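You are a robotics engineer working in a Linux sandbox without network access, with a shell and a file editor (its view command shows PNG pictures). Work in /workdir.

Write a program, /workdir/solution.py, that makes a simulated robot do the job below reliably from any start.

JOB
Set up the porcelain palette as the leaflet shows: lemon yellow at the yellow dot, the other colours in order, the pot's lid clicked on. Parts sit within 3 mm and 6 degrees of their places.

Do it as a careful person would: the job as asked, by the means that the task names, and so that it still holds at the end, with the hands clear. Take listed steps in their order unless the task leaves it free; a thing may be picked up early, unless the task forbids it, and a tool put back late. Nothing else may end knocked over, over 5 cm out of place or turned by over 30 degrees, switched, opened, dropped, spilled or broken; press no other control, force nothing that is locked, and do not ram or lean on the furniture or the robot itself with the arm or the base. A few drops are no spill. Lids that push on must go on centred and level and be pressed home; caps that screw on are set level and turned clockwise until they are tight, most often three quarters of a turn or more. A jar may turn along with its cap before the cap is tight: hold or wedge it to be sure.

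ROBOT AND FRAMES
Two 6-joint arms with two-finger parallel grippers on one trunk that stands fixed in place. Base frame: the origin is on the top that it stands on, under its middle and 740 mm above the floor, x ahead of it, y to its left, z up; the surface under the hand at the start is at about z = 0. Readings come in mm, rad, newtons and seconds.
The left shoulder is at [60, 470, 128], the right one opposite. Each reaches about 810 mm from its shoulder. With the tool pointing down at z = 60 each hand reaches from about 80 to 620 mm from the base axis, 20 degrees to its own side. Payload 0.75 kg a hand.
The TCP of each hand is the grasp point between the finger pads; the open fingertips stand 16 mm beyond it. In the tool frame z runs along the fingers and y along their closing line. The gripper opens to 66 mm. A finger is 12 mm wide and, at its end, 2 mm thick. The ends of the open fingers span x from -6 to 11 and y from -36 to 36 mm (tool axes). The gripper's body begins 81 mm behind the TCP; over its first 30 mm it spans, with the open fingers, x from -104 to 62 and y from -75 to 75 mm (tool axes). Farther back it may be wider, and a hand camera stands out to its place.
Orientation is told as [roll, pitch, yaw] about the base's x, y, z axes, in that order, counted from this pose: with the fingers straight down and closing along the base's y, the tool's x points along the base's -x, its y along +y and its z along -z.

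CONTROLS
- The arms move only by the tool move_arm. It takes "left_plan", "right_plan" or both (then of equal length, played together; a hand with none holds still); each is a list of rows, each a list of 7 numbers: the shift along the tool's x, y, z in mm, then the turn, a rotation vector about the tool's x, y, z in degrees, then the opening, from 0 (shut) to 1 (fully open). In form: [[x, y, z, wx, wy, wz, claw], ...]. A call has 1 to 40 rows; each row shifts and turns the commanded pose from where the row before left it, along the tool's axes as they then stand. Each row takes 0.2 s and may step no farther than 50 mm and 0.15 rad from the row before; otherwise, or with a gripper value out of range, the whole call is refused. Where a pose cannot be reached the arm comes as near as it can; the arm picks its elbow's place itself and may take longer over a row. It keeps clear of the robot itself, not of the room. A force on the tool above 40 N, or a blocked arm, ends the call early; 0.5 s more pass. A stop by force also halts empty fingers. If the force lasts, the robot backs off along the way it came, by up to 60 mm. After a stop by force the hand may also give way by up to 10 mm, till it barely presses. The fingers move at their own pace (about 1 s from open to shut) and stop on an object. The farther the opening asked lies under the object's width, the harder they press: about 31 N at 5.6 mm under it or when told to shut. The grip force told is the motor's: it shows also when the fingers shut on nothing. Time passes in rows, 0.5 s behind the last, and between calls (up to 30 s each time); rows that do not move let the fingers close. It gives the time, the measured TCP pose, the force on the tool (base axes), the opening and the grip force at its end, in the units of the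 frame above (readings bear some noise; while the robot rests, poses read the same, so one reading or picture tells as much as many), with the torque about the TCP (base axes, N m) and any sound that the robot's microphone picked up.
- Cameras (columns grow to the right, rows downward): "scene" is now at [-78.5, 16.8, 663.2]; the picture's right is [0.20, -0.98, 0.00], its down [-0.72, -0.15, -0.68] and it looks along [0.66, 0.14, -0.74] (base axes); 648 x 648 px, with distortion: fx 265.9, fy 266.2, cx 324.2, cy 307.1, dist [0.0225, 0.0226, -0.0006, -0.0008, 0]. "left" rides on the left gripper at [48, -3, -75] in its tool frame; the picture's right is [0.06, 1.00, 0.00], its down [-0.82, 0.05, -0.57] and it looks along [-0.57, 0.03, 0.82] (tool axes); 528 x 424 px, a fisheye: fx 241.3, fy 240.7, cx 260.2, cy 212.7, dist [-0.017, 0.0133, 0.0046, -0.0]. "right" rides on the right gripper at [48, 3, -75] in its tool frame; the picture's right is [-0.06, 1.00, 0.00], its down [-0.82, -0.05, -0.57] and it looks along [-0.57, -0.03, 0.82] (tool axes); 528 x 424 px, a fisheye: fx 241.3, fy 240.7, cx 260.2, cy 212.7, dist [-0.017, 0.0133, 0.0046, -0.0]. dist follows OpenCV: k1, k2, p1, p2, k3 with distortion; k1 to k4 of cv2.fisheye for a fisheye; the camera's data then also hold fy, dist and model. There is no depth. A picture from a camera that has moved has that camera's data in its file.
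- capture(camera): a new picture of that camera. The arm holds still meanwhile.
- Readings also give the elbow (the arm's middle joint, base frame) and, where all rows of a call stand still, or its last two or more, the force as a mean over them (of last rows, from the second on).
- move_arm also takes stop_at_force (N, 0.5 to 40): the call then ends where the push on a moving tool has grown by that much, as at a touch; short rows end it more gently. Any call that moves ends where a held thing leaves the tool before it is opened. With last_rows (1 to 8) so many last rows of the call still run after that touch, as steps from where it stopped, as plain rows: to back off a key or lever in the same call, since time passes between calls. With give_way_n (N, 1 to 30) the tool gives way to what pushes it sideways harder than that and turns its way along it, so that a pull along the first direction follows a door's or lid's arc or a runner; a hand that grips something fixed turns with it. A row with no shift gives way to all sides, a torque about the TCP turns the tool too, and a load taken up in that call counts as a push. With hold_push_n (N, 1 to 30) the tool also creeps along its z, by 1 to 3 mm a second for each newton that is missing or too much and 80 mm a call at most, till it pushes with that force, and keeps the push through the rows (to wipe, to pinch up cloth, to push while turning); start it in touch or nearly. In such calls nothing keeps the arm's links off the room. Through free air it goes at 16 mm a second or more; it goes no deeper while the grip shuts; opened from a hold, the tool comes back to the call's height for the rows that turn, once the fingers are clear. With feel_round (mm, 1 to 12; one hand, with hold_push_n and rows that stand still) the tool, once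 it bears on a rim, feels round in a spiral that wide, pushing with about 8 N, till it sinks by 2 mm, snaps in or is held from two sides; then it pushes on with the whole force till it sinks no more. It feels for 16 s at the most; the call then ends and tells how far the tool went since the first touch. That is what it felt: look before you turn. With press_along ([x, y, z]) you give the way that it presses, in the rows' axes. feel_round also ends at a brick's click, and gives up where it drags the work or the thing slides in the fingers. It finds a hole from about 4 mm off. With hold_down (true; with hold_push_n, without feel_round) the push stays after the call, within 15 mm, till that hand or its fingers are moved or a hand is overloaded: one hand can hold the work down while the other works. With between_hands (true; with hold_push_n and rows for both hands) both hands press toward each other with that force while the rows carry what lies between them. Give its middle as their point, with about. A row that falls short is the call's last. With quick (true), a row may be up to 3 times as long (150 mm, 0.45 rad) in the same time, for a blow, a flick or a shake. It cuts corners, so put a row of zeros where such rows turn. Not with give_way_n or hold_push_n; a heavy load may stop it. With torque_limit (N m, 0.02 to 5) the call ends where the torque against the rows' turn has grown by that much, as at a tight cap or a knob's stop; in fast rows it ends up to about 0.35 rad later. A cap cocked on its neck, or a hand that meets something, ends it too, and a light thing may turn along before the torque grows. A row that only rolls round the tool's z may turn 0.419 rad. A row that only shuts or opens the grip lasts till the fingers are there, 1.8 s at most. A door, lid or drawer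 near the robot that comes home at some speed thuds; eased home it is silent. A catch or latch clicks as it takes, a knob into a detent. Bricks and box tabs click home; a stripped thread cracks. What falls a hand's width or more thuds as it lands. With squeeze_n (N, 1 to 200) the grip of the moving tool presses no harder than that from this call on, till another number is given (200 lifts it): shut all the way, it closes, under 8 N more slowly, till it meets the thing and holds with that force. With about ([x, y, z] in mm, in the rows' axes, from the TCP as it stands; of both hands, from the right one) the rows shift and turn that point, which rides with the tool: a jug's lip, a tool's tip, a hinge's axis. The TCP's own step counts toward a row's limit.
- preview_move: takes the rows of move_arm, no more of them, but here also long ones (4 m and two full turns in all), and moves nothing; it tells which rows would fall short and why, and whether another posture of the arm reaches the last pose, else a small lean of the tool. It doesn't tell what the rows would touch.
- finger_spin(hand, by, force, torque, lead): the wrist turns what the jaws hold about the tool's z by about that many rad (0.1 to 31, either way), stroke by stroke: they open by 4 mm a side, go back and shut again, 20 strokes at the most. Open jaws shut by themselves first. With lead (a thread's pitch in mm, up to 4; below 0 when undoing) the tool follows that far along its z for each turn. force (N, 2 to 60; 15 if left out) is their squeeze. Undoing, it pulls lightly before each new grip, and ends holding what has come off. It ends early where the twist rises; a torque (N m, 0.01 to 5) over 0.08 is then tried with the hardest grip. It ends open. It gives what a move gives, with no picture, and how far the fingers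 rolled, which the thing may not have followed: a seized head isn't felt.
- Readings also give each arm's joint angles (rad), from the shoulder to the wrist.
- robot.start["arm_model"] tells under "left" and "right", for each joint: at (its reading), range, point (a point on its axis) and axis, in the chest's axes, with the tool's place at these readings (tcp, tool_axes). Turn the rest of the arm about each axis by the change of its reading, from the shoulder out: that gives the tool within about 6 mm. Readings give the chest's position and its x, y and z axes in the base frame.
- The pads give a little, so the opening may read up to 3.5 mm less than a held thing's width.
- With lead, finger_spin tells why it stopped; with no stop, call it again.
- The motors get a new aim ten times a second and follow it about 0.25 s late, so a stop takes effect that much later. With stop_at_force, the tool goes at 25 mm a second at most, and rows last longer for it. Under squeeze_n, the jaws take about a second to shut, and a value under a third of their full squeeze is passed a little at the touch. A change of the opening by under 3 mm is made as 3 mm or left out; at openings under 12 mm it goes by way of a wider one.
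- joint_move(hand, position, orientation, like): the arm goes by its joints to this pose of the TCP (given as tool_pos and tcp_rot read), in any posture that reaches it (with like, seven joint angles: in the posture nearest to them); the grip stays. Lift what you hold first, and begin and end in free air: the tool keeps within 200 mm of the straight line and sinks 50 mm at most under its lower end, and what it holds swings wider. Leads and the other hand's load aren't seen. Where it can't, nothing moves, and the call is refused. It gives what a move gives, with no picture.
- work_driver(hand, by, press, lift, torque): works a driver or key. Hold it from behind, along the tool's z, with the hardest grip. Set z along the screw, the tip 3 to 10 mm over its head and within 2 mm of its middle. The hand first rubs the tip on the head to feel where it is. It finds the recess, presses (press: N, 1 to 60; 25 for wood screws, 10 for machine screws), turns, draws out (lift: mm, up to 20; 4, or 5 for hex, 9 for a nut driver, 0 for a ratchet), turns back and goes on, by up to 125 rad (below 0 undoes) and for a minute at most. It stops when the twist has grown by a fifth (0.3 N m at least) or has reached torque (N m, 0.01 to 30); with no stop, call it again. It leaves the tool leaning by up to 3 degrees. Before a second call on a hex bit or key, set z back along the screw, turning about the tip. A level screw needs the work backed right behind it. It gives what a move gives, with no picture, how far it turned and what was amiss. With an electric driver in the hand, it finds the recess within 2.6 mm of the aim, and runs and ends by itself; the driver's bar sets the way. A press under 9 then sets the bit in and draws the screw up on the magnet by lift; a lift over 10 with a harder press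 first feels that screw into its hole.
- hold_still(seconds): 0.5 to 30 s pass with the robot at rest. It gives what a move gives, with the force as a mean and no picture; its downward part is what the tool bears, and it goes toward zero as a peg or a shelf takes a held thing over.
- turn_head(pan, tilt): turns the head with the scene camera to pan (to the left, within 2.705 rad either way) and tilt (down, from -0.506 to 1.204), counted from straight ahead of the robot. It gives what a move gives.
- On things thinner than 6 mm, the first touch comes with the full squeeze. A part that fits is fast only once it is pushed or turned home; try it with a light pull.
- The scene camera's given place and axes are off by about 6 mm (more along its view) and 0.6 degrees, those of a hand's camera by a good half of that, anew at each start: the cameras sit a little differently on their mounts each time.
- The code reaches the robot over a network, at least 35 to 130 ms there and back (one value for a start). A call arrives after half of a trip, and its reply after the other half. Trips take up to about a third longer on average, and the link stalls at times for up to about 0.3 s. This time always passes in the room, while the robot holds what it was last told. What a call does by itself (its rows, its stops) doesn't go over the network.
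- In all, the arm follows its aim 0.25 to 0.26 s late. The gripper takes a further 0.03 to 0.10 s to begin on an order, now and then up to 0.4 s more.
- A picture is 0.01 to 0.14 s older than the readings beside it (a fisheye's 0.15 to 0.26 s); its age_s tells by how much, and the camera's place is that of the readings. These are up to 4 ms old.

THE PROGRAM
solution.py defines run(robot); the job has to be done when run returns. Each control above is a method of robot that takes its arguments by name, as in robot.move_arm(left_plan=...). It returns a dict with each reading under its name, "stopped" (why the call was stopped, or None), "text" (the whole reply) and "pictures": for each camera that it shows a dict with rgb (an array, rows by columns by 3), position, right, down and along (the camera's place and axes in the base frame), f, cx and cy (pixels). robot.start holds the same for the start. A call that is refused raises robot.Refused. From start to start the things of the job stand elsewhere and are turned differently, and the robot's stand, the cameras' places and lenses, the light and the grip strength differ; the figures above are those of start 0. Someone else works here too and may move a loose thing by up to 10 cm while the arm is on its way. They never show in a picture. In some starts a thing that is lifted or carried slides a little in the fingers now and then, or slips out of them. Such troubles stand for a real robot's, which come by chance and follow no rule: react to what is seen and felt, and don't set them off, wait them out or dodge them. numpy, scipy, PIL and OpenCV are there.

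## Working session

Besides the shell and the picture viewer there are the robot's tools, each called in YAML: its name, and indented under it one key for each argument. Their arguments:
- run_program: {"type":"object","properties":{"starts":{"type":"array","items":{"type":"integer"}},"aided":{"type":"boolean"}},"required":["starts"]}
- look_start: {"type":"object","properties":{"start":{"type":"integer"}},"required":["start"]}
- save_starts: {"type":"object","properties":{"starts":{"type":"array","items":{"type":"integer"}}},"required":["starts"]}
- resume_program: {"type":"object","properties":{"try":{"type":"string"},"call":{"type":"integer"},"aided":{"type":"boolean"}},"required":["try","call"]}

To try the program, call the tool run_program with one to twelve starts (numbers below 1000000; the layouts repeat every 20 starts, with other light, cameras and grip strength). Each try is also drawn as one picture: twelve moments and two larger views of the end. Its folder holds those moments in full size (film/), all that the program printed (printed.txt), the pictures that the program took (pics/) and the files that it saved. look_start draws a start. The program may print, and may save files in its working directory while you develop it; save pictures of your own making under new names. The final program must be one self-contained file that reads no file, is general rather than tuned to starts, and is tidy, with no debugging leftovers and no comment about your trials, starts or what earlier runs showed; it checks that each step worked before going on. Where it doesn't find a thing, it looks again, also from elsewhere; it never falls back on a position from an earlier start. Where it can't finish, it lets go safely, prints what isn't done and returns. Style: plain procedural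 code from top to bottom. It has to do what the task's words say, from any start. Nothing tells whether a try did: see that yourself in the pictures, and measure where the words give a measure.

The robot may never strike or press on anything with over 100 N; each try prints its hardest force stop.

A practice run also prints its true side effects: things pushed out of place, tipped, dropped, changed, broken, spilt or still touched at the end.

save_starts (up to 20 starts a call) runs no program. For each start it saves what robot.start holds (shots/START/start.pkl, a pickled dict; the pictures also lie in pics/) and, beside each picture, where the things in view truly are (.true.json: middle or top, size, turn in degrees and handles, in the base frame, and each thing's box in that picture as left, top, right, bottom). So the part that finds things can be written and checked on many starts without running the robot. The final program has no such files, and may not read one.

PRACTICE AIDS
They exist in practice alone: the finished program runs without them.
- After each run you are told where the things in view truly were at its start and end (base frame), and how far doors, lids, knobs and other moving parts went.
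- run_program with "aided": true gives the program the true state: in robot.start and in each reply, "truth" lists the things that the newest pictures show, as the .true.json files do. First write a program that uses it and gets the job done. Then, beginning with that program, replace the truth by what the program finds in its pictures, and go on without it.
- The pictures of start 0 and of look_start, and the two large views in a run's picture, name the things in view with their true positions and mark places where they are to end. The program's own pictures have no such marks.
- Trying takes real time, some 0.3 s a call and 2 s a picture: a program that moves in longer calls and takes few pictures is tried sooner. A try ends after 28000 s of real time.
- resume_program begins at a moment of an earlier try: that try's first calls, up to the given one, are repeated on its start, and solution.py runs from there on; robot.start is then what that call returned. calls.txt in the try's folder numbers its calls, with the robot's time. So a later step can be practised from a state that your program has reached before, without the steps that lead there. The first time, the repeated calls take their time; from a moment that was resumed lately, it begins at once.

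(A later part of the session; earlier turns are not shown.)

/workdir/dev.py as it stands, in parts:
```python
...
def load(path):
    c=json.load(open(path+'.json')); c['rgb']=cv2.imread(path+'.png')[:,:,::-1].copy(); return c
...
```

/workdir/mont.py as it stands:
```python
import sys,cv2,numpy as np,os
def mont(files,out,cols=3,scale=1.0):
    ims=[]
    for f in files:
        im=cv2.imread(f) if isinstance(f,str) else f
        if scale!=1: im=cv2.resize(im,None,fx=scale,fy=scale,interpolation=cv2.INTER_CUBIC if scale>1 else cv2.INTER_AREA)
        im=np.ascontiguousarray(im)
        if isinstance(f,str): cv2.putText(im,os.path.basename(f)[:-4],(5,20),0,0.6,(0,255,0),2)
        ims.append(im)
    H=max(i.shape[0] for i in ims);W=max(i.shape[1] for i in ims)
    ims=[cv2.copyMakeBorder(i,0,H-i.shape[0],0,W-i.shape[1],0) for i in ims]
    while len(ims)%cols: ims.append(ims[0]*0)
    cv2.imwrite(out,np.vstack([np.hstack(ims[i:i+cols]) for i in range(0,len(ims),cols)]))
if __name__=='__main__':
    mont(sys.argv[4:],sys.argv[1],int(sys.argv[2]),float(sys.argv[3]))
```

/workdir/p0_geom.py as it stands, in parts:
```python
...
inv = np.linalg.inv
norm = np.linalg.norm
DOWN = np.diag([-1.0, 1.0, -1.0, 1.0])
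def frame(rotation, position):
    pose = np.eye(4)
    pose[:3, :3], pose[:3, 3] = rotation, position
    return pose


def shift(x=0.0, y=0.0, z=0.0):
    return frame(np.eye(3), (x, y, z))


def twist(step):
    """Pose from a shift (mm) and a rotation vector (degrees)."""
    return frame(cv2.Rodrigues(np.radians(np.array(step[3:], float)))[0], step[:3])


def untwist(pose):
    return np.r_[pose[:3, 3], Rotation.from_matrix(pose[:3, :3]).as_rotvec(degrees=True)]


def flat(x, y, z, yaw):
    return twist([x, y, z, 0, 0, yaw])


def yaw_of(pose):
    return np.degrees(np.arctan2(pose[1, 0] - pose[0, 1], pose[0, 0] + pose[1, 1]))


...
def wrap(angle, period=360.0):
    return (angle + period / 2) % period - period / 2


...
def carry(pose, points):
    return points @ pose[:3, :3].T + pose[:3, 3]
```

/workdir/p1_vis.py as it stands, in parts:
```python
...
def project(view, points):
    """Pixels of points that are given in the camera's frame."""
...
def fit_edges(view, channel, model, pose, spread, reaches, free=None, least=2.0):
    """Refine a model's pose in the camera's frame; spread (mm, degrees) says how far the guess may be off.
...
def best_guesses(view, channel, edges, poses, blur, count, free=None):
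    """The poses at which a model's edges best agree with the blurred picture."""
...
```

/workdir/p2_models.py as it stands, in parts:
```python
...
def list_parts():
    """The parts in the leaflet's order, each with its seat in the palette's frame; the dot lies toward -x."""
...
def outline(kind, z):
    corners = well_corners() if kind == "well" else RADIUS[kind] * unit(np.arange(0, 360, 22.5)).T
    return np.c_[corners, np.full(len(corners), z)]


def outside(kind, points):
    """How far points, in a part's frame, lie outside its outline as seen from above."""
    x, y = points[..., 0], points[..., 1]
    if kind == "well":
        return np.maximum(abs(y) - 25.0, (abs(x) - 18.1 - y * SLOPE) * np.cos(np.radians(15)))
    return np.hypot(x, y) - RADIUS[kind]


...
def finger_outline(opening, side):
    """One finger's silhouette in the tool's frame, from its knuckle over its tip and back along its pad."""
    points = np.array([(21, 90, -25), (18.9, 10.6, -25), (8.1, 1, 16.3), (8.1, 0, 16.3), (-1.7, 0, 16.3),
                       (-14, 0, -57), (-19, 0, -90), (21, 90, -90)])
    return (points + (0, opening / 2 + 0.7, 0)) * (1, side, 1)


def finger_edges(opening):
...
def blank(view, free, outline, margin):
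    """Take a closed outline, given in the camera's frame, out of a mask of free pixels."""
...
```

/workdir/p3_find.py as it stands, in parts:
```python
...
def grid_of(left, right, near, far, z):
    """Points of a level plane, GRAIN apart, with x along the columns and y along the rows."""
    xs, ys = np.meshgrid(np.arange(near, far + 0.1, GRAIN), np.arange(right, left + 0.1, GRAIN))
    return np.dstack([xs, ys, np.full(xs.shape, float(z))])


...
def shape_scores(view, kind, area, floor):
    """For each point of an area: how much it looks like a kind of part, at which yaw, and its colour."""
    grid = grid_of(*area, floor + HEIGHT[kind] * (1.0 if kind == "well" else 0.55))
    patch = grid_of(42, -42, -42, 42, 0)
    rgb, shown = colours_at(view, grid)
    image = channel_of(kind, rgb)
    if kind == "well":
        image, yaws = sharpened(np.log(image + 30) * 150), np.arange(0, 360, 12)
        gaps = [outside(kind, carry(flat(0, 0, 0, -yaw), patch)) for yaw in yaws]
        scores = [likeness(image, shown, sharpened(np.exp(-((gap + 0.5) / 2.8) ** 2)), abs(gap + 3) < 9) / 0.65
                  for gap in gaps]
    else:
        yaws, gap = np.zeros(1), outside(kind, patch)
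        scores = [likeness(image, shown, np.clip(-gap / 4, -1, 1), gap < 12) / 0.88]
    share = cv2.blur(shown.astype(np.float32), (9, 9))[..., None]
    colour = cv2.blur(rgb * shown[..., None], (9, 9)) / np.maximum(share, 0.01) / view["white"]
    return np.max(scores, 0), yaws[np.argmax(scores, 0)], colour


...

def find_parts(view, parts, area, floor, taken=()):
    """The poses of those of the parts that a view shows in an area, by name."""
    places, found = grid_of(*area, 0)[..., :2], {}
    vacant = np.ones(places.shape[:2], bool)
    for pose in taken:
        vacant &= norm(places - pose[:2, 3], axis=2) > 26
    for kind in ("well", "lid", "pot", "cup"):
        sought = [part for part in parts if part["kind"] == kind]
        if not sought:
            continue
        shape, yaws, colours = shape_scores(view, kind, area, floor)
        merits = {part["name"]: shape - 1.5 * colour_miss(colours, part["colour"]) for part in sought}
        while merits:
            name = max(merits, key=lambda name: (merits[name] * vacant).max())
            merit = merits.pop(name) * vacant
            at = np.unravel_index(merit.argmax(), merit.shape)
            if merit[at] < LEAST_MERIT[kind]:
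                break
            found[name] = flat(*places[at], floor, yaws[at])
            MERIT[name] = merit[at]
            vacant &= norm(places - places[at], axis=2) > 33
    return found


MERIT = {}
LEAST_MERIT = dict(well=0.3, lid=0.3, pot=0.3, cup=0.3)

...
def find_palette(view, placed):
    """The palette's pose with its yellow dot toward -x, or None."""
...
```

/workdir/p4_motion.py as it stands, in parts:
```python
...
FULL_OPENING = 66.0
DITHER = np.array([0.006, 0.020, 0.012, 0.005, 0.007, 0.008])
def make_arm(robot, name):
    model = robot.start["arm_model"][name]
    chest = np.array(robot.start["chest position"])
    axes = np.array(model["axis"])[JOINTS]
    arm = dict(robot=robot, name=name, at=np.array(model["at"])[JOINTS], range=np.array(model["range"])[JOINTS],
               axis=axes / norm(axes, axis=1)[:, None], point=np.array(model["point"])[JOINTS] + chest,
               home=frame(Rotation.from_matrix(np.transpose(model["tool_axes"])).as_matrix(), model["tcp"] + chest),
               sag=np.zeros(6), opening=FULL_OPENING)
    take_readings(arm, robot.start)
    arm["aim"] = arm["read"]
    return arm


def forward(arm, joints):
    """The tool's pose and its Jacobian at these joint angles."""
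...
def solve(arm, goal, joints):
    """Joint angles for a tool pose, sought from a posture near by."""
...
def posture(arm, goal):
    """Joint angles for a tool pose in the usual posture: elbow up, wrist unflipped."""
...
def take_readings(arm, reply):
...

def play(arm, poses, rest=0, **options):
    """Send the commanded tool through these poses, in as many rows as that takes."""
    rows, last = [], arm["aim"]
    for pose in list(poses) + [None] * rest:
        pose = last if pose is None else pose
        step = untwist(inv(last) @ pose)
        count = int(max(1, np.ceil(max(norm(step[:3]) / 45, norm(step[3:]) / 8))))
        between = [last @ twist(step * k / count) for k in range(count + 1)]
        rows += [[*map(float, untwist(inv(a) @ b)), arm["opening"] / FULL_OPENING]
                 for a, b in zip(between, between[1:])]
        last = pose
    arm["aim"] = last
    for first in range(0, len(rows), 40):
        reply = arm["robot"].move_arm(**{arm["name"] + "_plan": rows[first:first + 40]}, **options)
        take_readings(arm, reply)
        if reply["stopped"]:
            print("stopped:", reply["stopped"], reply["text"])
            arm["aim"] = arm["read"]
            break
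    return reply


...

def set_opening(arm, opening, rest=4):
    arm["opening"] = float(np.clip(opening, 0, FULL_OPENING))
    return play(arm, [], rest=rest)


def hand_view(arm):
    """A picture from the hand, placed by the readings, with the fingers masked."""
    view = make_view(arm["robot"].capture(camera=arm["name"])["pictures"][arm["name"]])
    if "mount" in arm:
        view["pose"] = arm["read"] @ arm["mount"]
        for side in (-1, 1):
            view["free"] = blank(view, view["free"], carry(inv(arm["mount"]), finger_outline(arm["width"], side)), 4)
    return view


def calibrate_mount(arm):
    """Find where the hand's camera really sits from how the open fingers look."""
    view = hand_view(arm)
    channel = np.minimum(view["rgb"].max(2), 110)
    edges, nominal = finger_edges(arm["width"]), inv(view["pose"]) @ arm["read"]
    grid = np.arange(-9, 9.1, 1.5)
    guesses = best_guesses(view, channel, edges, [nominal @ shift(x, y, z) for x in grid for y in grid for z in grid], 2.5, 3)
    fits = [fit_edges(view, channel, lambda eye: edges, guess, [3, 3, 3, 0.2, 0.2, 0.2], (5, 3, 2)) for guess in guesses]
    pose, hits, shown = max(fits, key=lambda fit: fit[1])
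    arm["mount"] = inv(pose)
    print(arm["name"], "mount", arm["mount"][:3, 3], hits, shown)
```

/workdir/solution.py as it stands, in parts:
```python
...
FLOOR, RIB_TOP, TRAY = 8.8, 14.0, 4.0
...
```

```bash
cd /workdir && python3 - <<'E'
s=open('p3_find.py').read()
s=s.replace('''grid = grid_of(*area, floor + HEIGHT[kind] * (1.0 if kind == "well" else 0.55))''','''grid = grid_of(*area, floor + dict(well=20, cup=11, pot=18, lid=9)[kind])''')
s=s.replace('''def find_parts(view, parts, area, floor, taken=()):
    """The poses of those of the parts that a view shows in an area, by name."""''','''def find_parts(view, parts, area, floor, expected, taken):
    """The poses of those of the parts that a view shows in an area, by name; expected places are favoured."""''')
s=s.replace('''        while merits:
''','''        for name in set(merits) & set(expected):
            merits[name] += 0.1 - np.minimum(norm(places - expected[name][:2, 3], axis=2) / 400, 0.25)
        while merits:
''')
s=s.replace("LEAST_MERIT = dict(well=0.3, lid=0.3, pot=0.3, cup=0.3)","LEAST_MERIT = dict(well=0.4, lid=0.5, pot=0.4, cup=0.6)")
open('p3_find.py','w').write(s)
s=open('p4_motion.py').read()
s=s.replace('sag=np.zeros(6), opening=FULL_OPENING)','sag=np.zeros(6), opening=FULL_OPENING, offsets=[], parked=False, holds=None)')
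i=s.index('def play');j=s.index('def set_opening')
s=s[:i]+'''def rows_to(start, poses, claw):
    return [[*map(float, untwist(inv(a) @ b)), claw] for a, b in zip([start] + poses, poses)]


def play(arm, poses, rest=0, **options):
    """Send the commanded tool through these poses; a move that is cut short raises RuntimeError."""
    steps = [arm["aim"]]
    for pose in poses:
        last, step = steps[-1], untwist(inv(steps[-1]) @ pose)
        count = int(max(1, np.ceil(max(norm(step[:3]) / 45, norm(step[3:]) / 8))))
        steps += [last @ twist(step * k / count) for k in range(1, count + 1)]
    rows = rows_to(steps[0], steps[1:] + steps[-1:] * rest, arm["opening"] / FULL_OPENING)
    arm["aim"], arm["parked"] = steps[-1], False
    for first in range(0, len(rows), 40):
        reply = arm["robot"].move_arm(**{arm["name"] + "_plan": rows[first:first + 40]}, **options)
        take_readings(arm, reply)
        if reply["stopped"] or "out of reach" in reply["text"]:
            arm["aim"] = sagged(arm, arm["joints"])
            raise RuntimeError(reply["stopped"] or "out of reach")
    return reply


def sagged(arm, joints):
    """The pose to command so that the arm comes to rest at these joint angles."""
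    return forward(arm, joints + arm["sag"])[0]


def route(arm, goals, stride=30.0, swing=8.0):
    """Commanded poses along straight lines through the goals, the wrist turning the way its range allows."""
    poses, first = [], solve(arm, arm["aim"], arm["joints"])
    for goal in goals:
        last = posture(arm, goal) + arm["sag"]
        start, end = forward(arm, first)[0], forward(arm, last)[0]
        turned = [forward(arm, first + (last - first) * k)[0] for k in np.linspace(0, 1, 5)]
        turn = sum(norm(untwist(inv(a) @ b)[3:]) for a, b in zip(turned, turned[1:]))
        count = int(max(1, np.ceil(max(norm(end[:3, 3] - start[:3, 3]) / stride, turn / (0.95 * swing)))))
        poses += [frame(forward(arm, first + (last - first) * k)[0][:3, :3], (start + (end - start) * k)[:3, 3])
                  for k in np.arange(1, count + 1) / count]
        first = last
    return poses


def raised(pose, height):
    return shift(z=max(0.0, height - pose[2, 3])) @ pose


def way_to(arm, goal, height):
    """Up to a safe height, across, and down to a goal."""
    return route(arm, [raised(arm["read"], height), raised(goal, height), goal])


def can_reach(arm, goal, margin):
    """Whether the robot's own preview lets the tool come down to a goal, and somewhat nearer to its shoulder."""
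    inward = (arm["point"][1] - goal[:3, 3]) * (1, 1, 0)
    poses = route(arm, [raised(goal, 170), shift(*inward * margin / norm(inward) - (0, 0, 5)) @ goal], 1000, 100)
    reply = arm["robot"].preview_move(**{arm["name"] + "_plan": rows_to(arm["aim"], poses, 1.0)})
    return "short" not in reply["text"]


def shake(arm, joints, count=10, size=1.0):
    """A dying wobble of all joints, which leaves them in the middle of their friction."""
    return [sagged(arm, joints + DITHER * size * (-1) ** (k // 2) * (1 - k / count)) for k in range(count)] + [
        sagged(arm, joints)]


def settle(arm, goal, within, tries, lead=(), size=1.0):
    """Bring the read pose to a goal in free air, learning how far the joints sag; gives the miss."""
    joints = posture(arm, goal)
    for _ in range(tries):
        play(arm, list(lead) + shake(arm, joints, size=size), rest=1)
        lead = ()
        arm["sag"] = np.clip(arm["sag"] + 0.8 * np.clip(joints - arm["joints"], -0.03, 0.03), -0.08, 0.08)
        miss = arm["read"][:3, 3] - goal[:3, 3]
        note("settle", miss, arm["sag"] * 1e3, joints)
        if norm(miss * (1, 1, 0.4)) < within:
            break
    return miss


def park(arm, yaw=0):
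    """Wait high up beside the work; the last move, by the joints, makes the commanded pose known again."""
    if arm["parked"]:
        return
    goal = flat(330, arm["point"][1][1], 260, yaw) @ DOWN
    play(arm, route(arm, [raised(arm["read"], 110), goal], 44)[:-1])
    take_readings(arm, arm["robot"].joint_move(
        hand=arm["name"], position=goal[:3, 3].tolist(), orientation=[0, 0, np.radians(yaw)],
        like=np.insert(posture(arm, goal), 2, 0).tolist()))
    arm["aim"], arm["parked"] = goal, not yaw


'''+s[j:]
i=s.index('def calibrate_mount')
s=s[:i]+'''def find_mount(arm):
    """Where the hand's camera really sits, from how the open fingers look, and how well they fit."""
    play(arm, [], rest=2)
    view = make_view(arm["robot"].capture(camera=arm["name"])["pictures"][arm["name"]])
    channel = np.minimum(view["rgb"].max(2), 110)
    edges, nominal = finger_edges(arm["width"]), inv(view["pose"]) @ arm["read"]
    grid = np.arange(-9, 9.1, 1.5)
    guesses = [nominal @ shift(x, y, z) for x in grid for y in grid for z in grid]
    fits = [fit_edges(view, channel, lambda eye: edges, guess, [3, 3, 3, 0.2, 0.2, 0.2], (5, 3, 2))
            for guess in best_guesses(view, channel, edges, guesses, 2.5, 3)]
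    pose, hits, shown = max(fits, key=lambda fit: fit[1])
    return inv(pose), hits / shown


def calibrate_mount(arm):
    best = 0.0
    for yaw in (0, 50, -50):
        park(arm, yaw)
        mount, share = find_mount(arm)
        note("mount", mount[:3, 3], share)
        if share >= best:
            arm["mount"], best = mount, share
        if best > 0.8:
            break


def offset_near(arm, pose):
    """How this arm's readings were last seen to differ from the survey near a pose."""
    near = sorted(arm["offsets"][::-1], key=lambda known: norm(known[0] - pose[:2, 3]) // 40)
    return shift(*near[0][1]) if near else np.eye(4)


'''
i=s.index('def hand_view');j=s.index('def find_mount')
s=s[:i]+'''def hand_view(arm):
    """A picture from the hand, placed by the readings, with the fingers masked."""
    view = make_view(arm["robot"].capture(camera=arm["name"])["pictures"][arm["name"]])
    view["pose"] = arm["read"] @ arm["mount"]
    for side in (-1, 1):
        view["free"] = blank(view, view["free"], carry(inv(arm["mount"]), finger_outline(arm["width"], side)), 4)
    return view


'''+s[j:]
open('p4_motion.py','w').write(s)
E
cat > p5_plan.py <<'E'
# ---------------------------------------------------------------- choosing grips

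BLOCKED = 100.0
BODY = np.array([(x, y, -81.0) for x in (-104, -62, -20, 20, 62) for y in (-75, -37, 0, 37, 75)])
TIP_HEIGHT = dict(well=9.5, cup=9.5, pot=35.0, lid=2.5)


def list_grips(kind):
    """Ways to hold a kind of part: the tool's pose in its frame, the width held, a cost, and if it can be seated so."""
    grips = []
    for yaw in range(0, 360, 90 if kind == "well" else 30):
        across = kind == "well" and yaw % 180 == 90
        width = 2 * RADIUS[kind] if kind != "well" else 39.0 if across else 50.0
        for lean in (0, 10, -10, 20, -20, -28):
            pose = flat(0, 0, TIP_HEIGHT[kind] + 4, yaw) @ DOWN @ twist([0, 0, 0, 0, lean, 0]) @ shift(-3, 0, -12.3)
            grips.append(dict(pose=pose, width=width, cost=(lean / 20) ** 2 + 0.5 * across, seats=not across))
    return grips


def finger_room(tool, width, others):
    """The least gap between the closed fingers or the gripper's body and the other parts."""
    fingers = [(x, side * (width / 2 + thickness), z) for side in (-1, 1)
               for x, thickness, z in ((-2, 2, 16), (3, 2, 16), (8, 2, 16), (-4, 4, 4), (11, 4, 4),
                                       (-8, 9, -14), (16, 9, -14))]
    points = np.vstack([carry(tool, np.array(fingers, float)), carry(tool, BODY) - (0, 0, 12)])
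    room = 30.0
    for kind, pose in others:
        if norm(pose[:2, 3] - tool[:2, 3]) < 170:
            local = carry(inv(pose), points)
            room = min(room, outside(kind, local)[local[:, 2] < HEIGHT[kind] + 2].min(initial=room))
    return room


def ramp(value, start, limit):
    share = max(0.0, (value - start) / (limit - start))
    return 3 * share ** 2 if share < 1 else BLOCKED


def strain(job, arm, tool):
    """How awkward a tool pose is: near the end of the reach or of the wrist's roll, the leaflet or the mast."""
    wrist = carry(tool, np.array([0, 0, -200.0])) - arm["point"][1]
    roll = abs(wrap(yaw_of(tool @ DOWN) - np.degrees(np.arctan2(wrist[1], wrist[0]))))
    body = carry(tool, BODY)
    return (ramp(norm(wrist + (0, 0, 45)), 525, 592) + ramp(roll, 135, 166)
            + ramp((body[:, 0] - 0.5 * body[:, 2]).max() - job["leaflet"], -15, 10)
            + ramp(norm(body[:, :2], axis=1).min(), 80, 45) + ramp(body[:, 2].min(), 70, 45))


def spare_spot(job, others):
    """A free place on the table in front of the palette, within reach of both arms."""
    def badness(spot):
        edge = abs(carry(inv(job["palette"]), spot[:3, 3])[:2]).max() - HALF_PLATE
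        crowd = min([norm(pose[:2, 3] - spot[:2, 3]) for _, pose in others] + [200])
        return ramp(edge, 60, 38) + ramp(crowd, 100, 65) + norm(spot[:2, 3] - (160, 0)) / 60

    return min((shift(x, y) for x in range(110, 200, 10) for y in range(-120, 121, 30)), key=badness)


def best_goal(job, arm, grip, goals, others):
    """The cost and the pose of the easiest of some places for a part that is held in a grip."""
    costs = [extra + strain(job, arm, goal @ grip["pose"]) for extra, goal in goals]
    costs = [cost + ramp(finger_room(goal @ grip["pose"], grip["width"], others), 14, 4) if cost < BLOCKED else cost
             for cost, (_, goal) in zip(costs, goals)]
    return min(costs), goals[np.argmin(costs)][1]


def seats_of(job, part):
    """The poses in which a part may end; a round one may be turned at will."""
    return [(0.0, job["palette"] @ part["seat"] @ flat(0, 0, 0, yaw))
            for yaw in range(0, 360, 360 if part["kind"] == "well" else 30)]


def other_parts(job, part):
    """The kinds and surveyed poses of what the gripper has to keep clear of."""
    return [(other["kind"], job["palette"] @ other["seat"] if other["placed"] else other["pose"])
            for other in job["parts"] if other is not part and (other["placed"] or other["pose"] is not None)
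            and (part["kind"], other["kind"]) != ("lid", "pot")]


def list_plans(job, part):
    """For each arm and grip, where the part had best be taken: to its seat or, for a new grip, to the table."""
    grips, others, plans = list_grips(part["kind"]), other_parts(job, part), []
    for arm in job["arms"]:
        for grip in grips:
            cost, goal = best_goal(job, arm, grip, seats_of(job, part), others)
            if grip["seats"] and cost < BLOCKED:
                plans.append(dict(arm=arm, grip=grip, goal=goal, cost=cost + grip["cost"], final=True))
    spot = spare_spot(job, others)
    spots = [(4.0 + min([plan["cost"] + strain(job, plan["arm"], goal @ plan["grip"]["pose"]) for plan in plans],
                        default=BLOCKED), goal) for goal in (spot @ flat(0, 0, 0, yaw) for yaw in range(0, 360, 30))]
    for arm in job["arms"]:
        for grip in grips:
            cost, goal = best_goal(job, arm, grip, spots, others)
            plans.append(dict(arm=arm, grip=grip, goal=goal, cost=cost + grip["cost"], final=False))
    return plans


def choose_plan(job, plans, pose, others, margin):
    """The cheapest plan whose grip is free and within reach for a part at this pose."""
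    def total(plan):
        arm, tool = plan["arm"], pose @ plan["grip"]["pose"]
        return (plan["cost"] + strain(job, arm, tool) + min(norm(untwist(inv(arm["read"]) @ tool)[3:]), 30) / 100
                + ramp(finger_room(tool, plan["grip"]["width"], others), 14, 4))

    for cost, plan in sorted(((total(plan), plan) for plan in plans), key=lambda pair: pair[0]):
        arm, grip = plan["arm"], plan["grip"]["pose"]
        if cost < BLOCKED and can_reach(arm, pose @ grip, margin) and can_reach(arm, plan["goal"] @ grip, 10):
            note("plan", arm["name"], round(cost, 2), plan["final"], untwist(DOWN @ grip)[3:])
            return plan
    raise RuntimeError("no grip is free and within reach")


def clear_height(start, end, others):
    """How high the foot of what is carried has to be on its way."""
    line = np.linspace(start[:2, 3], end[:2, 3], 30)
    return 25 + max([RIB_TOP] + [pose[2, 3] + HEIGHT[kind] for kind, pose in others
                                 if norm(line - pose[:2, 3], axis=1).min() < 85])


E
cat > p6_job.py <<'E'
# ---------------------------------------------------------------- the job

WORKSPACE = (680, -680, 60, 520)
ENTRY = dict(well=RIB_TOP - FLOOR, cup=RIB_TOP - FLOOR, pot=RIB_TOP - FLOOR, lid=9.0)


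def placed_parts(job):
    return [part for part in job["parts"] if part["placed"]]


def survey(job, wanted):
    """With the arms out of the way, find the palette and the parts that are still to be placed."""
    robot, loose = job["robot"], [part for part in job["parts"] if not part["placed"]]
    for arm in job["arms"]:
        park(arm)
    for head in (None, (0.0, 1.0), (0.5, 0.9), (-0.5, 0.9)):
        if head:
            robot.turn_head(pan=head[0], tilt=head[1])
            robot.hold_still(seconds=0.5)
        view = make_view(robot.capture(camera="scene")["pictures"]["scene"])
        palette = find_palette(view, placed_parts(job))
        if palette is None:
            continue
        job["palette"] = palette
        expected = {part["name"]: part["pose"] for part in loose if part["pose"] is not None}
        found = find_parts(view, loose, WORKSPACE, TRAY, expected, [palette @ part["seat"] for part in placed_parts(job)])
        for part in loose:
            part["pose"] = found.get(part["name"], part["pose"])
        cups = [part for part in loose if part["kind"] == "cup" and part["pose"] is not None]
        poses = [cup["pose"] for cup in cups]
        gaps = [[norm((palette @ cup["seat"] - pose)[:2, 3]) ** 2 for pose in poses] for cup in cups]
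        for row, column in zip(*linear_sum_assignment(np.reshape(gaps, (len(cups), len(cups))))):
            cups[row]["pose"] = poses[column]
        job["leaflet"] = max([palette[0, 3] + HALF_PLATE * abs(palette[0, :2]).sum() + 5, job["leaflet"]]
                             + [pose[0, 3] + 40 for pose in found.values()])
        note("survey", palette[:2, 3], yaw_of(palette), MERIT["pal"], len(found), len(loose), round(MERIT.get(wanted["name"], 0), 2))
        if wanted["name"] in found:
            return
    raise RuntimeError("not found")


def upright(pose):
    return flat(*pose[:3, 3], yaw_of(pose))


def approach(job, part):
    """Hover over a part until the best grip on it lies straight below; gives the plan, its pose and its neighbours."""
    kind, plans = part["kind"], list_plans(job, part)
    plan = choose_plan(job, plans, part["pose"], other_parts(job, part), 10)
    arm = job["arm"] = plan["arm"]
    for idle in job["arms"]:
        if idle is not arm:
            park(idle)
    loose = [other for other in job["parts"] if not other["placed"] and other["pose"] is not None]
    offset = offset_near(arm, part["pose"])
    poses = {other["name"]: offset @ other["pose"] for other in loose}
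    taken = [(other["kind"], offset @ job["palette"] @ other["seat"]) for other in placed_parts(job)]
    pose = poses[part["name"]]
    for _ in range(4):
        hover = shift(z=65) @ pose @ plan["grip"]["pose"]
        play(arm, way_to(arm, hover, clear_height(arm["read"], hover, other_parts(job, None if 0 else part)) + 20), rest=2)
        view = hand_view(arm)
        x, y, z = pose[:3, 3]
        near = [other for other in loose if norm(poses[other["name"]][:2, 3] - (x, y)) < 190]
        found = find_parts(view, near, (y + 150, y - 150, x - 150, x + 150), z, poses, [seat for _, seat in taken])
        note("found", {name: round(MERIT[name], 2) for name in found})
        if part["name"] not in found:
            raise RuntimeError("not where it was seen")
        guess = found[part["name"]] if kind == "well" else flat(*found[part["name"]][:3, 3], yaw_of(pose))
        seen, hits, share = locate_part(view, kind, guess, 4 if kind == "well" else 12, [5, 5, 8, 4, 4, 6])
        note("first", seen[:3, 3], seen[:3, 3] - pose[:3, 3], seen[:2, 2] * 57, yaw_of(seen), hits, share)
        if share < 0.5 or hits < 20:
            raise RuntimeError("not clearly seen")
        moved = norm(seen[:2, 3] - pose[:2, 3]) > 25
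        if not moved:
            arm["offsets"].append((part["pose"][:2, 3], (seen - part["pose"])[:3, 3]))
            poses = {name: shift(*(seen - pose)[:3, 3]) @ known for name, known in poses.items()}
        poses.update({name: shift(z=seen[2, 3] - z) @ at for name, at in found.items()})
        pose = poses[part["name"]] = seen
        others = taken + [(other["kind"], poses[other["name"]]) for other in loose if other is not part]
        before, plan = plan, choose_plan(job, [plan for plan in plans if plan["arm"] is arm], pose, others, 5)
        if plan["grip"] is before["grip"] and not moved:
            return plan, pose, others
    raise RuntimeError("no steady view")


def pick_up(job, part):
    """Grip a part and lift it; gives the plan and the part's pose in the tool's frame."""
    plan, pose, others = approach(job, part)
    arm, grip, kind = plan["arm"], plan["grip"], part["kind"]
    room = finger_room(pose @ grip["pose"], grip["width"], others)
    arm["opening"] = min(FULL_OPENING, grip["width"] + (room + 8 * (not grip["seats"]) if room < 20 else 30))
    goal = shift(z=HEIGHT[kind] - TIP_HEIGHT[kind] + 14) @ pose @ grip["pose"]
    settle(arm, goal, 2.0, 3, route(arm, [goal], 20))
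    pose, hits, share = locate_part(hand_view(arm), kind, pose, 3, [3, 3, 3, 3, 3, 3])
    note("second", pose[:3, 3], pose[:2, 2] * 57, yaw_of(pose), hits, share, room)
    if share < 0.5 or hits < 20:
        raise RuntimeError("not clearly seen")
    goal = pose @ grip["pose"]
    miss = settle(arm, goal, 1.5, 3, route(arm, [shift(z=2) @ goal], 10), 0.8)
    if norm(miss) > 5:
        raise RuntimeError("the fingers do not get round it")
    set_opening(arm, 0, rest=6)
    note("gripped", arm["width"], arm["reply"][arm["name"] + "_grip_force"])
    if not -5 < arm["width"] - grip["width"] < 3:
        raise RuntimeError("missed")
    arm["holds"] = part
    gap = (inv(arm["read"]) @ pose - inv(grip["pose"]))[:3, 3]
    held = shift(gap[0], 0, gap[2]) @ inv(grip["pose"])
    play(arm, route(arm, [shift(z=25) @ goal], 10), rest=2)
    seen, hits, share = locate_part(hand_view(arm), kind, arm["read"] @ held, 3, [2, 2, 2, 2, 2, 2])
    note("held", untwist(inv(held) @ inv(arm["read"]) @ seen), untwist(grip["pose"] @ inv(arm["read"]) @ seen), hits, share)
    return plan, inv(arm["read"]) @ seen


def hide(view, kind, pose, margin):
    """The view's free pixels without those of a part."""
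    corners = np.vstack([outline(kind, 0), outline(kind, HEIGHT[kind])])
    hull = cv2.convexHull(np.rint(project(view, carry(inv(view["pose"]) @ pose, corners))).astype(np.int32))
    cover = np.zeros(view["free"].shape, np.uint8)
    cv2.fillPoly(cover, [hull], 1)
    cv2.polylines(cover, [hull], True, 1, 2 * margin + 1)
    return view["free"] & (cover == 0)


def look_down(job, arm, part, palette, pose, span):
    """Measure the palette and a part over it in one picture."""
    view = hand_view(arm)
    seen, hits, share = locate_part(view, part["kind"], pose, 1.5, [1.5, 1.5, 1.5, 2, 2, 2])
    note("part", untwist(inv(pose) @ seen), hits, share)
    found, hits, share = locate_palette(view, placed_parts(job), palette, span, [5, 5, 5, 3, 3, 3],
                                        hide(view, part["kind"], seen, 6))
    note("palette", untwist(inv(palette) @ found), hits, share)
    if share < 0.5 or hits < 40:
        raise RuntimeError("the palette is not clearly seen")
    return found, seen


def lower(arm, goal, deepest):
    """Wobble down to a goal and on below it till the part bears."""
    for depth in [-3] + list(range(3, deepest, 4)):
        reply = play(arm, shake(arm, posture(arm, shift(z=-depth) @ goal), 8, 0.7), rest=2)
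        note("down", depth, (arm["read"] - goal)[:3, 3], reply[arm["name"] + "_mean force"])
        if depth > 3 and arm["read"][2, 3] - goal[2, 3] + depth > 4:
            return True
    return False


def let_go(arm, opening):
    set_opening(arm, opening, rest=5)
    arm["holds"] = None
    here = arm["read"]
    play(arm, route(arm, [shift(z=3) @ here, shift(z=30) @ here], 8), rest=2)
    arm["opening"] = FULL_OPENING


def set_down(job, part, plan, held):
    """Put the held part on the table for a new grip."""
    arm = plan["arm"]
    offset = offset_near(arm, plan["goal"])
    goal = offset @ plan["goal"] @ inv(held)
    height = clear_height(arm["read"], goal, other_parts(job, part)) + goal[2, 3]
    settle(arm, shift(z=22) @ goal, 3.0, 2, way_to(arm, shift(z=22) @ goal, height))
    play(arm, route(arm, [shift(z=10) @ goal], 6))
    if not lower(arm, goal, 30):
        raise RuntimeError("the table is not felt")
    part["pose"] = upright(inv(offset) @ arm["read"] @ held)
    part["pose"][2, 3] = 0
    let_go(arm, FULL_OPENING)


def put_in(job, part, plan, held):
    """Bring the held part over its seat, lower it in and let go."""
    arm, kind = plan["arm"], part["kind"]
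    seat = inv(job["palette"]) @ plan["goal"]
    palette = offset_near(arm, plan["goal"]) @ job["palette"]
    goal = palette @ seat @ inv(held)
    height = clear_height(arm["read"], goal, other_parts(job, part)) + goal[2, 3] - seat[2, 3]
    play(arm, way_to(arm, shift(z=45) @ goal, height), rest=2)
    palette, seen = look_down(job, arm, part, palette, arm["read"] @ held, 18)
    arm["offsets"].append((plan["goal"][:2, 3], (palette @ seat - plan["goal"])[:3, 3]))
    for height, within in ((26, 1.5), (ENTRY[kind] + 4, 0.7)):
        goal = palette @ shift(z=height) @ seat @ inv(held)
        settle(arm, goal, within, 4, route(arm, [goal], 10), 0.8)
        palette, seen = look_down(job, arm, part, palette, arm["read"] @ held, 3)
        note("off", untwist(inv(palette @ seat) @ arm["read"] @ held))
    goal = palette @ shift(z=height) @ seat @ inv(held)
    if norm((goal - arm["read"])[:2, 3]) > 0.8:
        settle(arm, goal, 0.7, 3, size=0.8)
    lower(arm, palette @ seat @ inv(held), 12)
    palette, seen = look_down(job, arm, part, palette, arm["read"] @ held, 3)
    note("seated?", untwist(inv(palette @ seat) @ arm["read"] @ held), untwist(inv(palette @ seat) @ seen))
    if kind == "lid":
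        try:
            reply = play(arm, [], rest=20, hold_push_n=28, press_along=(-arm["aim"][2, :3]).tolist())
            note(reply["text"])
        except RuntimeError as trouble:
            note(trouble, arm["reply"]["text"])
        arm["aim"] = sagged(arm, arm["joints"])
        palette, seen = look_down(job, arm, part, palette, arm["read"] @ held, 3)
        note("pressed", untwist(inv(palette @ seat) @ arm["read"] @ held), untwist(inv(palette @ seat) @ seen))
    let_go(arm, FULL_OPENING)
    palette, seen = look_down(job, arm, part, palette, palette @ seat, 3)
    note("RESULT", part["name"], untwist(inv(palette @ seat) @ seen))
    part["placed"] = True


def recover(job):
    """Get the working hand free and empty after a mishap."""
    arm = job["arm"]
    if arm is not None and not arm["parked"]:
        let_go(arm, FULL_OPENING)


def fit_part(job, part):
    fresh = False
    for _ in range(6):
        try:
            if not fresh:
                survey(job, part)
            fresh = False
            plan, held = pick_up(job, part)
            (put_in if plan["final"] else set_down)(job, part, plan, held)
            fresh = not plan["final"]
        except RuntimeError as trouble:
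            print(f"{part['name']}: {trouble}; trying again")
            recover(job)
        if part["placed"]:
            return True
    return False


def run(robot):
    job = dict(robot=robot, arms=[make_arm(robot, name) for name in ("right", "left")], arm=None,
               parts=list_parts(), palette=None, leaflet=0.0)
    for arm in job["arms"]:
        calibrate_mount(arm)
    for part in job["parts"]:
        note("=====", part["name"])
        if not fit_part(job, part):
            print("Not done:", part["name"])
    for arm in job["arms"]:
        park(arm)
E
cat > devlog.py <<'E'


import pickle as _pickle, time as _time
_LOG=[];_TXT=[];_CALLS=[0]
np.set_printoptions(precision=1,suppress=True,linewidth=200)
def note(*a):
    _TXT.append(' '.join(f'{x:.2f}' if isinstance(x,float) else str(x) for x in a)); _LOG.append(('note',a))
_print=print
def print(*a):
    _print(*a); note('PRINT',*a)
_make_view=make_view
def make_view(p):
    v=_make_view(p); v['id']=len([l for l in _LOG if l[0]=='view']); _LOG.append(('view',{k:x for k,x in p.items() if k!='rgb'})); _TXT.append(f"#view {v['id']} call {_CALLS[0]}"); return v
_hand_view=hand_view
def hand_view(arm):
    v=_hand_view(arm); _LOG.append(('hand',v['id'],arm['name'],arm['read'],arm['mount'],arm['width'])); return v
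_locate_part=locate_part
def locate_part(view,kind,guess,*a,**k):
    r=_locate_part(view,kind,guess,*a,**k); _LOG.append(('part',view['id'],kind,guess,r)); return r
_locate_palette=locate_palette
def locate_palette(view,placed,guess,*a,**k):
    r=_locate_palette(view,placed,guess,*a,**k); _LOG.append(('palette',view['id'],[p['name'] for p in placed],guess,r)); return r
class _Robot:
    def __init__(s,r): s.r=r; s.start=r.start; s.Refused=r.Refused
    def __getattr__(s,n):
        def f(**k):
            _CALLS[0]+=1; r=getattr(s.r,n)(**k)
            if n!='capture' and n!='preview_move':
                extra=[l for l in r['text'].split('\n') if not l.startswith(('time_s','left_','right_','chest','head pan','left joints allow','right joints allow'))]
                if extra or r['stopped']: note('TEXT',_CALLS[0],n,r['stopped'],extra)
            return r
        return f
_run=run
def run(robot):
    try: _run(_Robot(robot))
    finally:
        open('notes.txt','w').write('\n'.join(_TXT)+'\n'); _pickle.dump(_LOG,open('log.pkl','wb'))
E
cat build.sh; sh build.sh devlog.py; python3 - <<'E'
import sys; sys.path.insert(0,'/workdir')
from dev import *
note=print
class R:
    def preview_move(s,**k): return {'text':''}
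for s in(0,1,7):
    r=R(); r.start=pickle.load(open(f'shots/{s}/start.pkl','rb'))
    job=dict(robot=r,arms=[make_arm(r,n) for n in('right','left')],parts=list_parts(),leaflet=495.)
    v=make_view(r.start['pictures']['scene']);job['palette']=find_palette(v,[]);F=find_parts(v,job['parts'],WORKSPACE,4,{},[])
    for p in job['parts']:p['pose']=F.get(p['name'])
    for p in job['parts']:
        if p['pose'] is None: continue
        t=time.time();print(p['name'],end=' ')
        note=lambda *a:print(*a,end=' ')
        choose_plan(job,list_plans(job,p),p['pose'],other_parts(job,p),10);p['placed']=True;print(round(time.time()-t,1))
    break
E
```

```text
cat p[0-9]_*.py $1 > solution.py
lemon yellow Traceback (most recent call last):
  File "<stdin>", line 15, in <module>
  File "/workdir/p5_plan.py", line 108, in choose_plan
    note("plan", arm["name"], round(cost, 2), plan["final"], untwist(DOWN @ grip)[3:])
    ^^^^
NameError: name 'note' is not defined. Did you mean: 'None'?
```

```bash
cd /workdir && cat > t13.py <<'E'
import dev
from dev import *
dev.note=lambda *a:print(*a[1:4],round(a[4][1]),end=' ')
class R:
    def preview_move(s,**k): return {'text':''}
for s in map(int,sys.argv[1:]):
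    r=R(); r.start=pickle.load(open(f'shots/{s}/start.pkl','rb'))
    job=dict(robot=r,arms=[make_arm(r,n) for n in('right','left')],parts=list_parts(),leaflet=495.)
    v=make_view(r.start['pictures']['scene']);job['palette']=find_palette(v,[]);F=find_parts(v,job['parts'],WORKSPACE,4,{},[])
    print('\n',s,job['palette'][:2,3]);t=time.time()
    for p in job['parts']:p['pose']=F.get(p['name'])
    for p in job['parts']:
        if p['pose'] is None: continue
        print('|',p['name'][:6],end=' ')
        choose_plan(job,list_plans(job,p),p['pose'],other_parts(job,p),10);p['placed']=True
    print(round(time.time()-t,1))
E
python3 t13.py 1 2 7 10
```

```text
 1 [ 334.52 -118.03]
| lemon  left 3.18 True 0 | ochre right 1.19 True 10 | orange left 5.32 False 0 | scarle right 1.57 True 0 | rose right 3.24 True 0 | violet right 1.19 True 10 | ultram right 1.19 True 0 | turquo left 5.23 False 0 | sap gr left 5.23 False 0 | burnt  right 1.19 True 10 | slate  left 5.19 False 0 | lamp b right 1.98 True 0 | cup 1 left 2.56 True -28 | cup 2 left 0.04 True 0 | cup 3 right 0.3 True 0 | cup 4 right 0.01 True 0 | pot left 3.78 True -28 | lid right 0.25 True 0 4.2

 2 [359.75  -9.25]
| lemon  left 0.55 True 0 | ochre right 2.84 True -10 | orange left 1.19 True 10 | scarle right 5.52 False 0 | rose left 2.66 True -10 | violet right 7.63 False 0 | ultram right 2.54 True 20 | turquo left 5.4 False 0 | sap gr left 5.19 False 0 | burnt  right 1.19 True 10 | slate  left 2.95 True 0 | lamp b right 1.98 True 0 | cup 1 right 4.61 False 0 | cup 2 left 0.01 True 0 | cup 3 right 0.01 True 0 | cup 4 left 4.26 False 0 | pot left 1.15 True -10 | lid right 0.66 True -10 4.4

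 7 [351.62  85.17]
| lemon  left 0.3 True 0 | ochre right 5.19 False 0 | orange left 1.19 True 0 | scarle right 5.19 False 0 | rose left 1.55 True 10 | violet left 5.73 True -28 | ultram right 6.16 False 0 | turquo left 3.21 True 0 | sap gr left 2.65 True 10 | burnt  right 2.08 True 10 | slate  left 1.19 True 0 | lamp b right 3.31 True 0 | cup 1 left 0.01 True 0 | cup 2 left 0.01 True 0 | cup 3 right 0.01 True 0 | cup 4 right 1.36 True -20 | pot left 0.01 True 0 | lid right 2.93 True -28 4.3

 10 [340.38  94.68]
| lemon  left 0.3 True 0 | ochre right 5.19 False 0 | orange left 1.19 True 10 | scarle right 5.19 False 0 | rose left 1.19 True 10 | violet left 5.31 True -28 | ultram right 5.75 False 0 | turquo left 2.38 True 0 | sap gr left 2.0 True 10 | burnt  right 2.24 True 10 | slate  left 1.19 True 0 | lamp b right 3.47 True 0 | cup 1 left 0.29 True 0 | cup 2 right 4.01 False 0 | cup 3 right 0.02 True 0 | cup 4 left 2.08 True -20 | pot left 0.01 True 0 | lid right 3.06 True -28 4.4
```

run_program:
  starts: [0]

```text
start 0: the program ran to its end; ended at 1491 s after 944 calls; force stops 0; side effects: none; picture: runs/012_start0/film.png
truly, at the start (base frame, mm): porcelain palette middle [329.0, 70.0, 7.0], turned -90.0 degrees; lemon yellow paint well middle [308.0, 392.0, 14.0], turned -95.0 degrees; ochre paint well middle [242.0, -307.0, 14.0], turned -90.0 degrees; orange paint well middle [220.0, 473.0, 14.0], turned -85.0 degrees; scarlet paint well middle [330.0, -307.0, 14.0], turned 85.0 degrees; rose paint well middle [221.0, 309.0, 14.0], turned -90.0 degrees; violet paint well middle [242.0, -143.0, 14.0], turned -85.0 degrees; ultramarine paint well middle [330.0, -143.0, 14.0], turned 85.0 degrees; turquoise paint well middle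 [309.0, 310.0, 14.0], turned 90.0 degrees; sap green paint well middle [220.0, 391.0, 14.0], turned 95.0 degrees; burnt sienna paint well middle [242.0, -225.0, 14.0], turned 85.0 degrees; slate grey paint well middle [308.0, 474.0, 14.0], turned 90.0 degrees; lamp black paint well middle [330.0, -225.0, 14.0], turned -85.0 degrees; small mixing cup middle [396.0, 474.0, 14.0], turned -90.0 degrees; small mixing cup middle [397.0, 310.0, 14.0], turned -90.0 degrees; small mixing cup middle [418.0, -143.0, 14.0], turned -90.0 degrees
truly, at the end (base frame, mm): porcelain palette middle [330.0, 70.0, 7.0], turned -90.0 degrees; lemon yellow paint well middle [254.0, 69.0, 18.0], turned 90.0 degrees; ochre paint well middle [265.0, 108.0, 18.0], turned 60.0 degrees; orange paint well middle [292.0, 134.0, 18.0], turned 30.0 degrees; scarlet paint well middle [141.0, 0.0, 10.0], turned -4.0 degrees; rose paint well middle [369.0, 133.0, 22.0], turned -30.0 degrees; violet paint well middle [395.0, 108.0, 18.0], turned -61.0 degrees; ultramarine paint well middle [405.0, 71.0, 18.0], turned -90.0 degrees; turquoise paint well middle [395.0, 32.0, 18.0], turned -120.0 degrees; sap green paint well middle [367.0, 5.0, 18.0], turned -150.0 degrees; burnt sienna paint well middle [330.0, -4.0, 18.0], turned -180.0 degrees; slate grey paint well middle [293.0, 4.0, 18.0], turned 150.0 degrees; lamp black paint well middle [265.0, 33.0, 18.0], turned 120.0 degrees; small mixing cup middle [299.0, 459.0, 14.0], turned -88.0 degrees; small mixing cup middle [431.0, 171.0, 18.0], turned 2.0 degrees; small mixing cup middle [229.0, -31.0, 18.0], turned -78.0 degrees
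Not done: scarlet
cup 1: not clearly seen; trying again
cup 2: not where it was seen; trying again
cup 2: not where it was seen; trying again
cup 2: not where it was seen; trying again
cup 2: not where it was seen; trying again
cup 2: not where it was seen; trying again
cup 2: not where it was seen; trying again
Not done: cup 2
pot: not where it was seen; trying again
pot: not where it was seen; trying again
pot: not where it was seen; trying again
pot: not where it was seen; trying again
pot: not where it was seen; trying again
pot: not where it was seen; trying again
Not done: pot
lid: the palette is not clearly seen; trying again
lid: the palette is not clearly seen; trying again
lid: the palette is not clearly seen; trying again
lid: the palette is not clearly seen; trying again
lid: the palette is not clearly seen; trying again
lid: the palette is not clearly seen; trying again
Not done: lid
```

```bash
cd /workdir; f=runs/012_start0/notes.txt; grep -E '^(=====|plan|RESULT|seated|TEXT|PRINT|gripped)' $f | cut -c1-170 | head -120
```

```text
===== lemon yellow
plan left 0.30 True [  -0.   -0. -180.]
plan left 0.04 True [  -0.   -0. -180.]
gripped 49.30 31.40
seated? [ 0.  -0.1  0.8 -0.2  0.3 -0.3] [ 0.   0.2  0.  -0.3 -1.2 -0.3]
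RESULT lemon yellow [ 0.   0.3  0.3  0.1 -0.8  0. ]
===== ochre
plan right 4.94 True [  0. -20.   0.]
plan right 4.37 True [  0. -20.   0.]
gripped 49.30 31.20
seated? [ 1.5  0.8  4.5 -0.2 -0.7  1. ] [ 1.2  0.9  4.4 -0.1 -0.5  0.9]
RESULT ochre [-0.6 -0.1  0.6  0.3  0.3 -0.1]
===== orange
plan left 6.06 False [  0.   0. -90.]
plan left 6.02 False [  0.   0. -90.]
gripped 38.10 31.00
plan left 1.79 True [ 0. 10.  0.]
plan left 1.54 True [ 0. 10.  0.]
gripped 49.30 31.00
seated? [-0.8 -0.7  0.5 -0.3  0.3 -0.2] [-0.7 -0.6  0.3 -0.2  0.  -0.1]
RESULT orange [-1.  -0.5  0.6  0.3  1.   0. ]
===== scarlet
plan right 5.19 False [0. 0. 0.]
plan right 4.94 False [0. 0. 0.]
gripped 49.30 30.70
plan right 4.89 False [0. 0. 0.]
plan right 4.90 False [0. 0. 0.]
gripped 49.30 30.90
plan right 4.90 False [0. 0. 0.]
plan right 4.90 False [0. 0. 0.]
gripped 49.30 31.00
plan right 4.90 False [0. 0. 0.]
plan right 4.90 False [0. 0. 0.]
gripped 49.30 31.10
plan right 4.89 False [0. 0. 0.]
plan right 4.89 False [0. 0. 0.]
gripped 49.30 31.00
plan right 4.89 False [0. 0. 0.]
plan right 4.90 False [0. 0. 0.]
gripped 49.30 30.80
PRINT Not done: scarlet
===== rose
plan left 0.30 True [0. 0. 0.]
plan left 0.05 True [0. 0. 0.]
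gripped 49.30 31.00
seated? [ 4.3 -1.2  5.3 -0.5 -1.4 -0.1] [ 4.4 -1.1  5.4  0.4 -2.3  0.2]
RESULT rose [ 1.3  0.8 -1.9  0.4  1.   1.4]
===== violet
plan left 5.68 True [  0. -28.   0.]
plan left 5.48 True [  0. -28.   0.]
gripped 49.00 30.90
seated? [ 1.2  1.2  4.7  0.3 -0.9  0.3] [ 1.4  1.4  4.5  0.7 -0.2  1. ]
RESULT violet [-0.9  0.   0.7 -0.8  0.2 -0.7]
===== ultramarine
plan right 5.75 True [ -43.5   -0.  -174.7]
plan right 5.14 True [ -43.5   -0.  -174.7]
gripped 49.00 30.70
seated? [-0.4  0.5  0.4  0.   0.1 -0.1] [-0.1  0.6  0.4  0.1  0.1 -0.2]
RESULT ultramarine [-0.1  0.5  0.5  0.4  0.2 -0.5]
===== turquoise
plan left 3.37 True [  -0.   -0. -180.]
plan left 3.12 True [  -0.   -0. -180.]
gripped 49.30 30.80
seated? [ 1.5  0.6  1.6  0.4 -0.2 -0.5] [ 1.5  0.5  1.5  0.2 -0.2 -0.3]
RESULT turquoise [ 1.1  0.5  0.7  0.4  0.1 -0.3]
===== sap green
plan left 5.56 True [  15.7    0.  -179.3]
plan left 4.92 True [  0. -10.   0.]
plan left 4.66 True [  0. -10.   0.]
gripped 49.30 30.40
seated? [-0.5  0.5  0.7  0.2 -0.   0.4] [-0.3  0.8 -0.   0.3  1.6  0.3]
RESULT sap green [ 0.3  0.5 -0.2 -0.1  1.  -0.3]
===== burnt sienna
plan right 1.30 True [ 0. 10.  0.]
plan right 1.05 True [ 0. 10.  0.]
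gripped 49.30 31.00
seated? [-1.7 -0.9  1.8 -0.5  0.6  0.3] [-1.5 -0.9  1.6 -0.2  0.3  0.4]
RESULT burnt sienna [-1.1 -0.6  0.5 -0.3  0.6  0. ]
===== slate grey
plan left 1.19 True [ -15.7   -0.  -179.3]
plan left 0.93 True [ -15.7   -0.  -179.3]
gripped 49.30 31.10
seated? [ 0.   0.7  1.7  0.1  0.5 -0.5] [-0.   0.8  1.4 -0.   0.5 -0.6]
RESULT slate grey [-0.   0.9  1.1  0.4 -0.  -0.2]
===== lamp black
plan right 2.49 True [  15.7    0.  -179.3]
plan right 2.22 True [  15.7    0.  -179.3]
gripped 49.30 30.90
seated? [ 1.2 -1.1  0.7 -0.5 -0.4 -0.2] [ 1.1 -1.2  0.6 -0.6 -0.3 -0.2]
RESULT lamp black [ 0.8 -0.7  0.7 -0.5 -0.6  0.1]
===== cup 1
plan left 0.01 True [0. 0. 0.]
plan left 0.04 True [0. 0. 0.]
PRINT cup 1: not clearly seen; trying again
plan left 0.02 True [0. 0. 0.]
plan left 0.04 True [0. 0. 0.]
gripped 42.80 31.00
seated? [ 1.5  0.2 -1.8 -1.5 -0.3  0.8] [ 1.1  0.3 -1.1 -1.4 -0.2 -3.2]
RESULT cup 1 [-0.4 -0.4 -2.8  1.   0.5 -0.3]
===== cup 2
plan left 0.01 True [0. 0. 0.]
PRINT cup 2: not where it was seen; trying again
plan left 0.01 True [0. 0. 0.]
PRINT cup 2: not where it was seen; trying again
plan left 0.01 True [0. 0. 0.]
PRINT cup 2: not where it was seen; trying again
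plan left 0.01 True [0. 0. 0.]
PRINT cup 2: not where it was seen; trying again
plan left 0.01 True [0. 0. 0.]
PRINT cup 2: not where it was seen; trying again
plan left 0.01 True [0. 0. 0.]
PRINT cup 2: not where it was seen; trying again
PRINT Not done: cup 2
===== cup 3
plan right 0.30 True [  0.   0. -90.]
plan right 0.04 True [  0.   0. -90.]
gripped 42.50 30.80
seated? [ 0.1  1.6 -2.3  0.4 -0.2 -0. ] [ 0.1  1.3 -1.8  0.1  0.3 -0. ]
RESULT cup 3 [ 0.1  1.1 -2.  -0.1 -0.3  0. ]
===== cup 4
```

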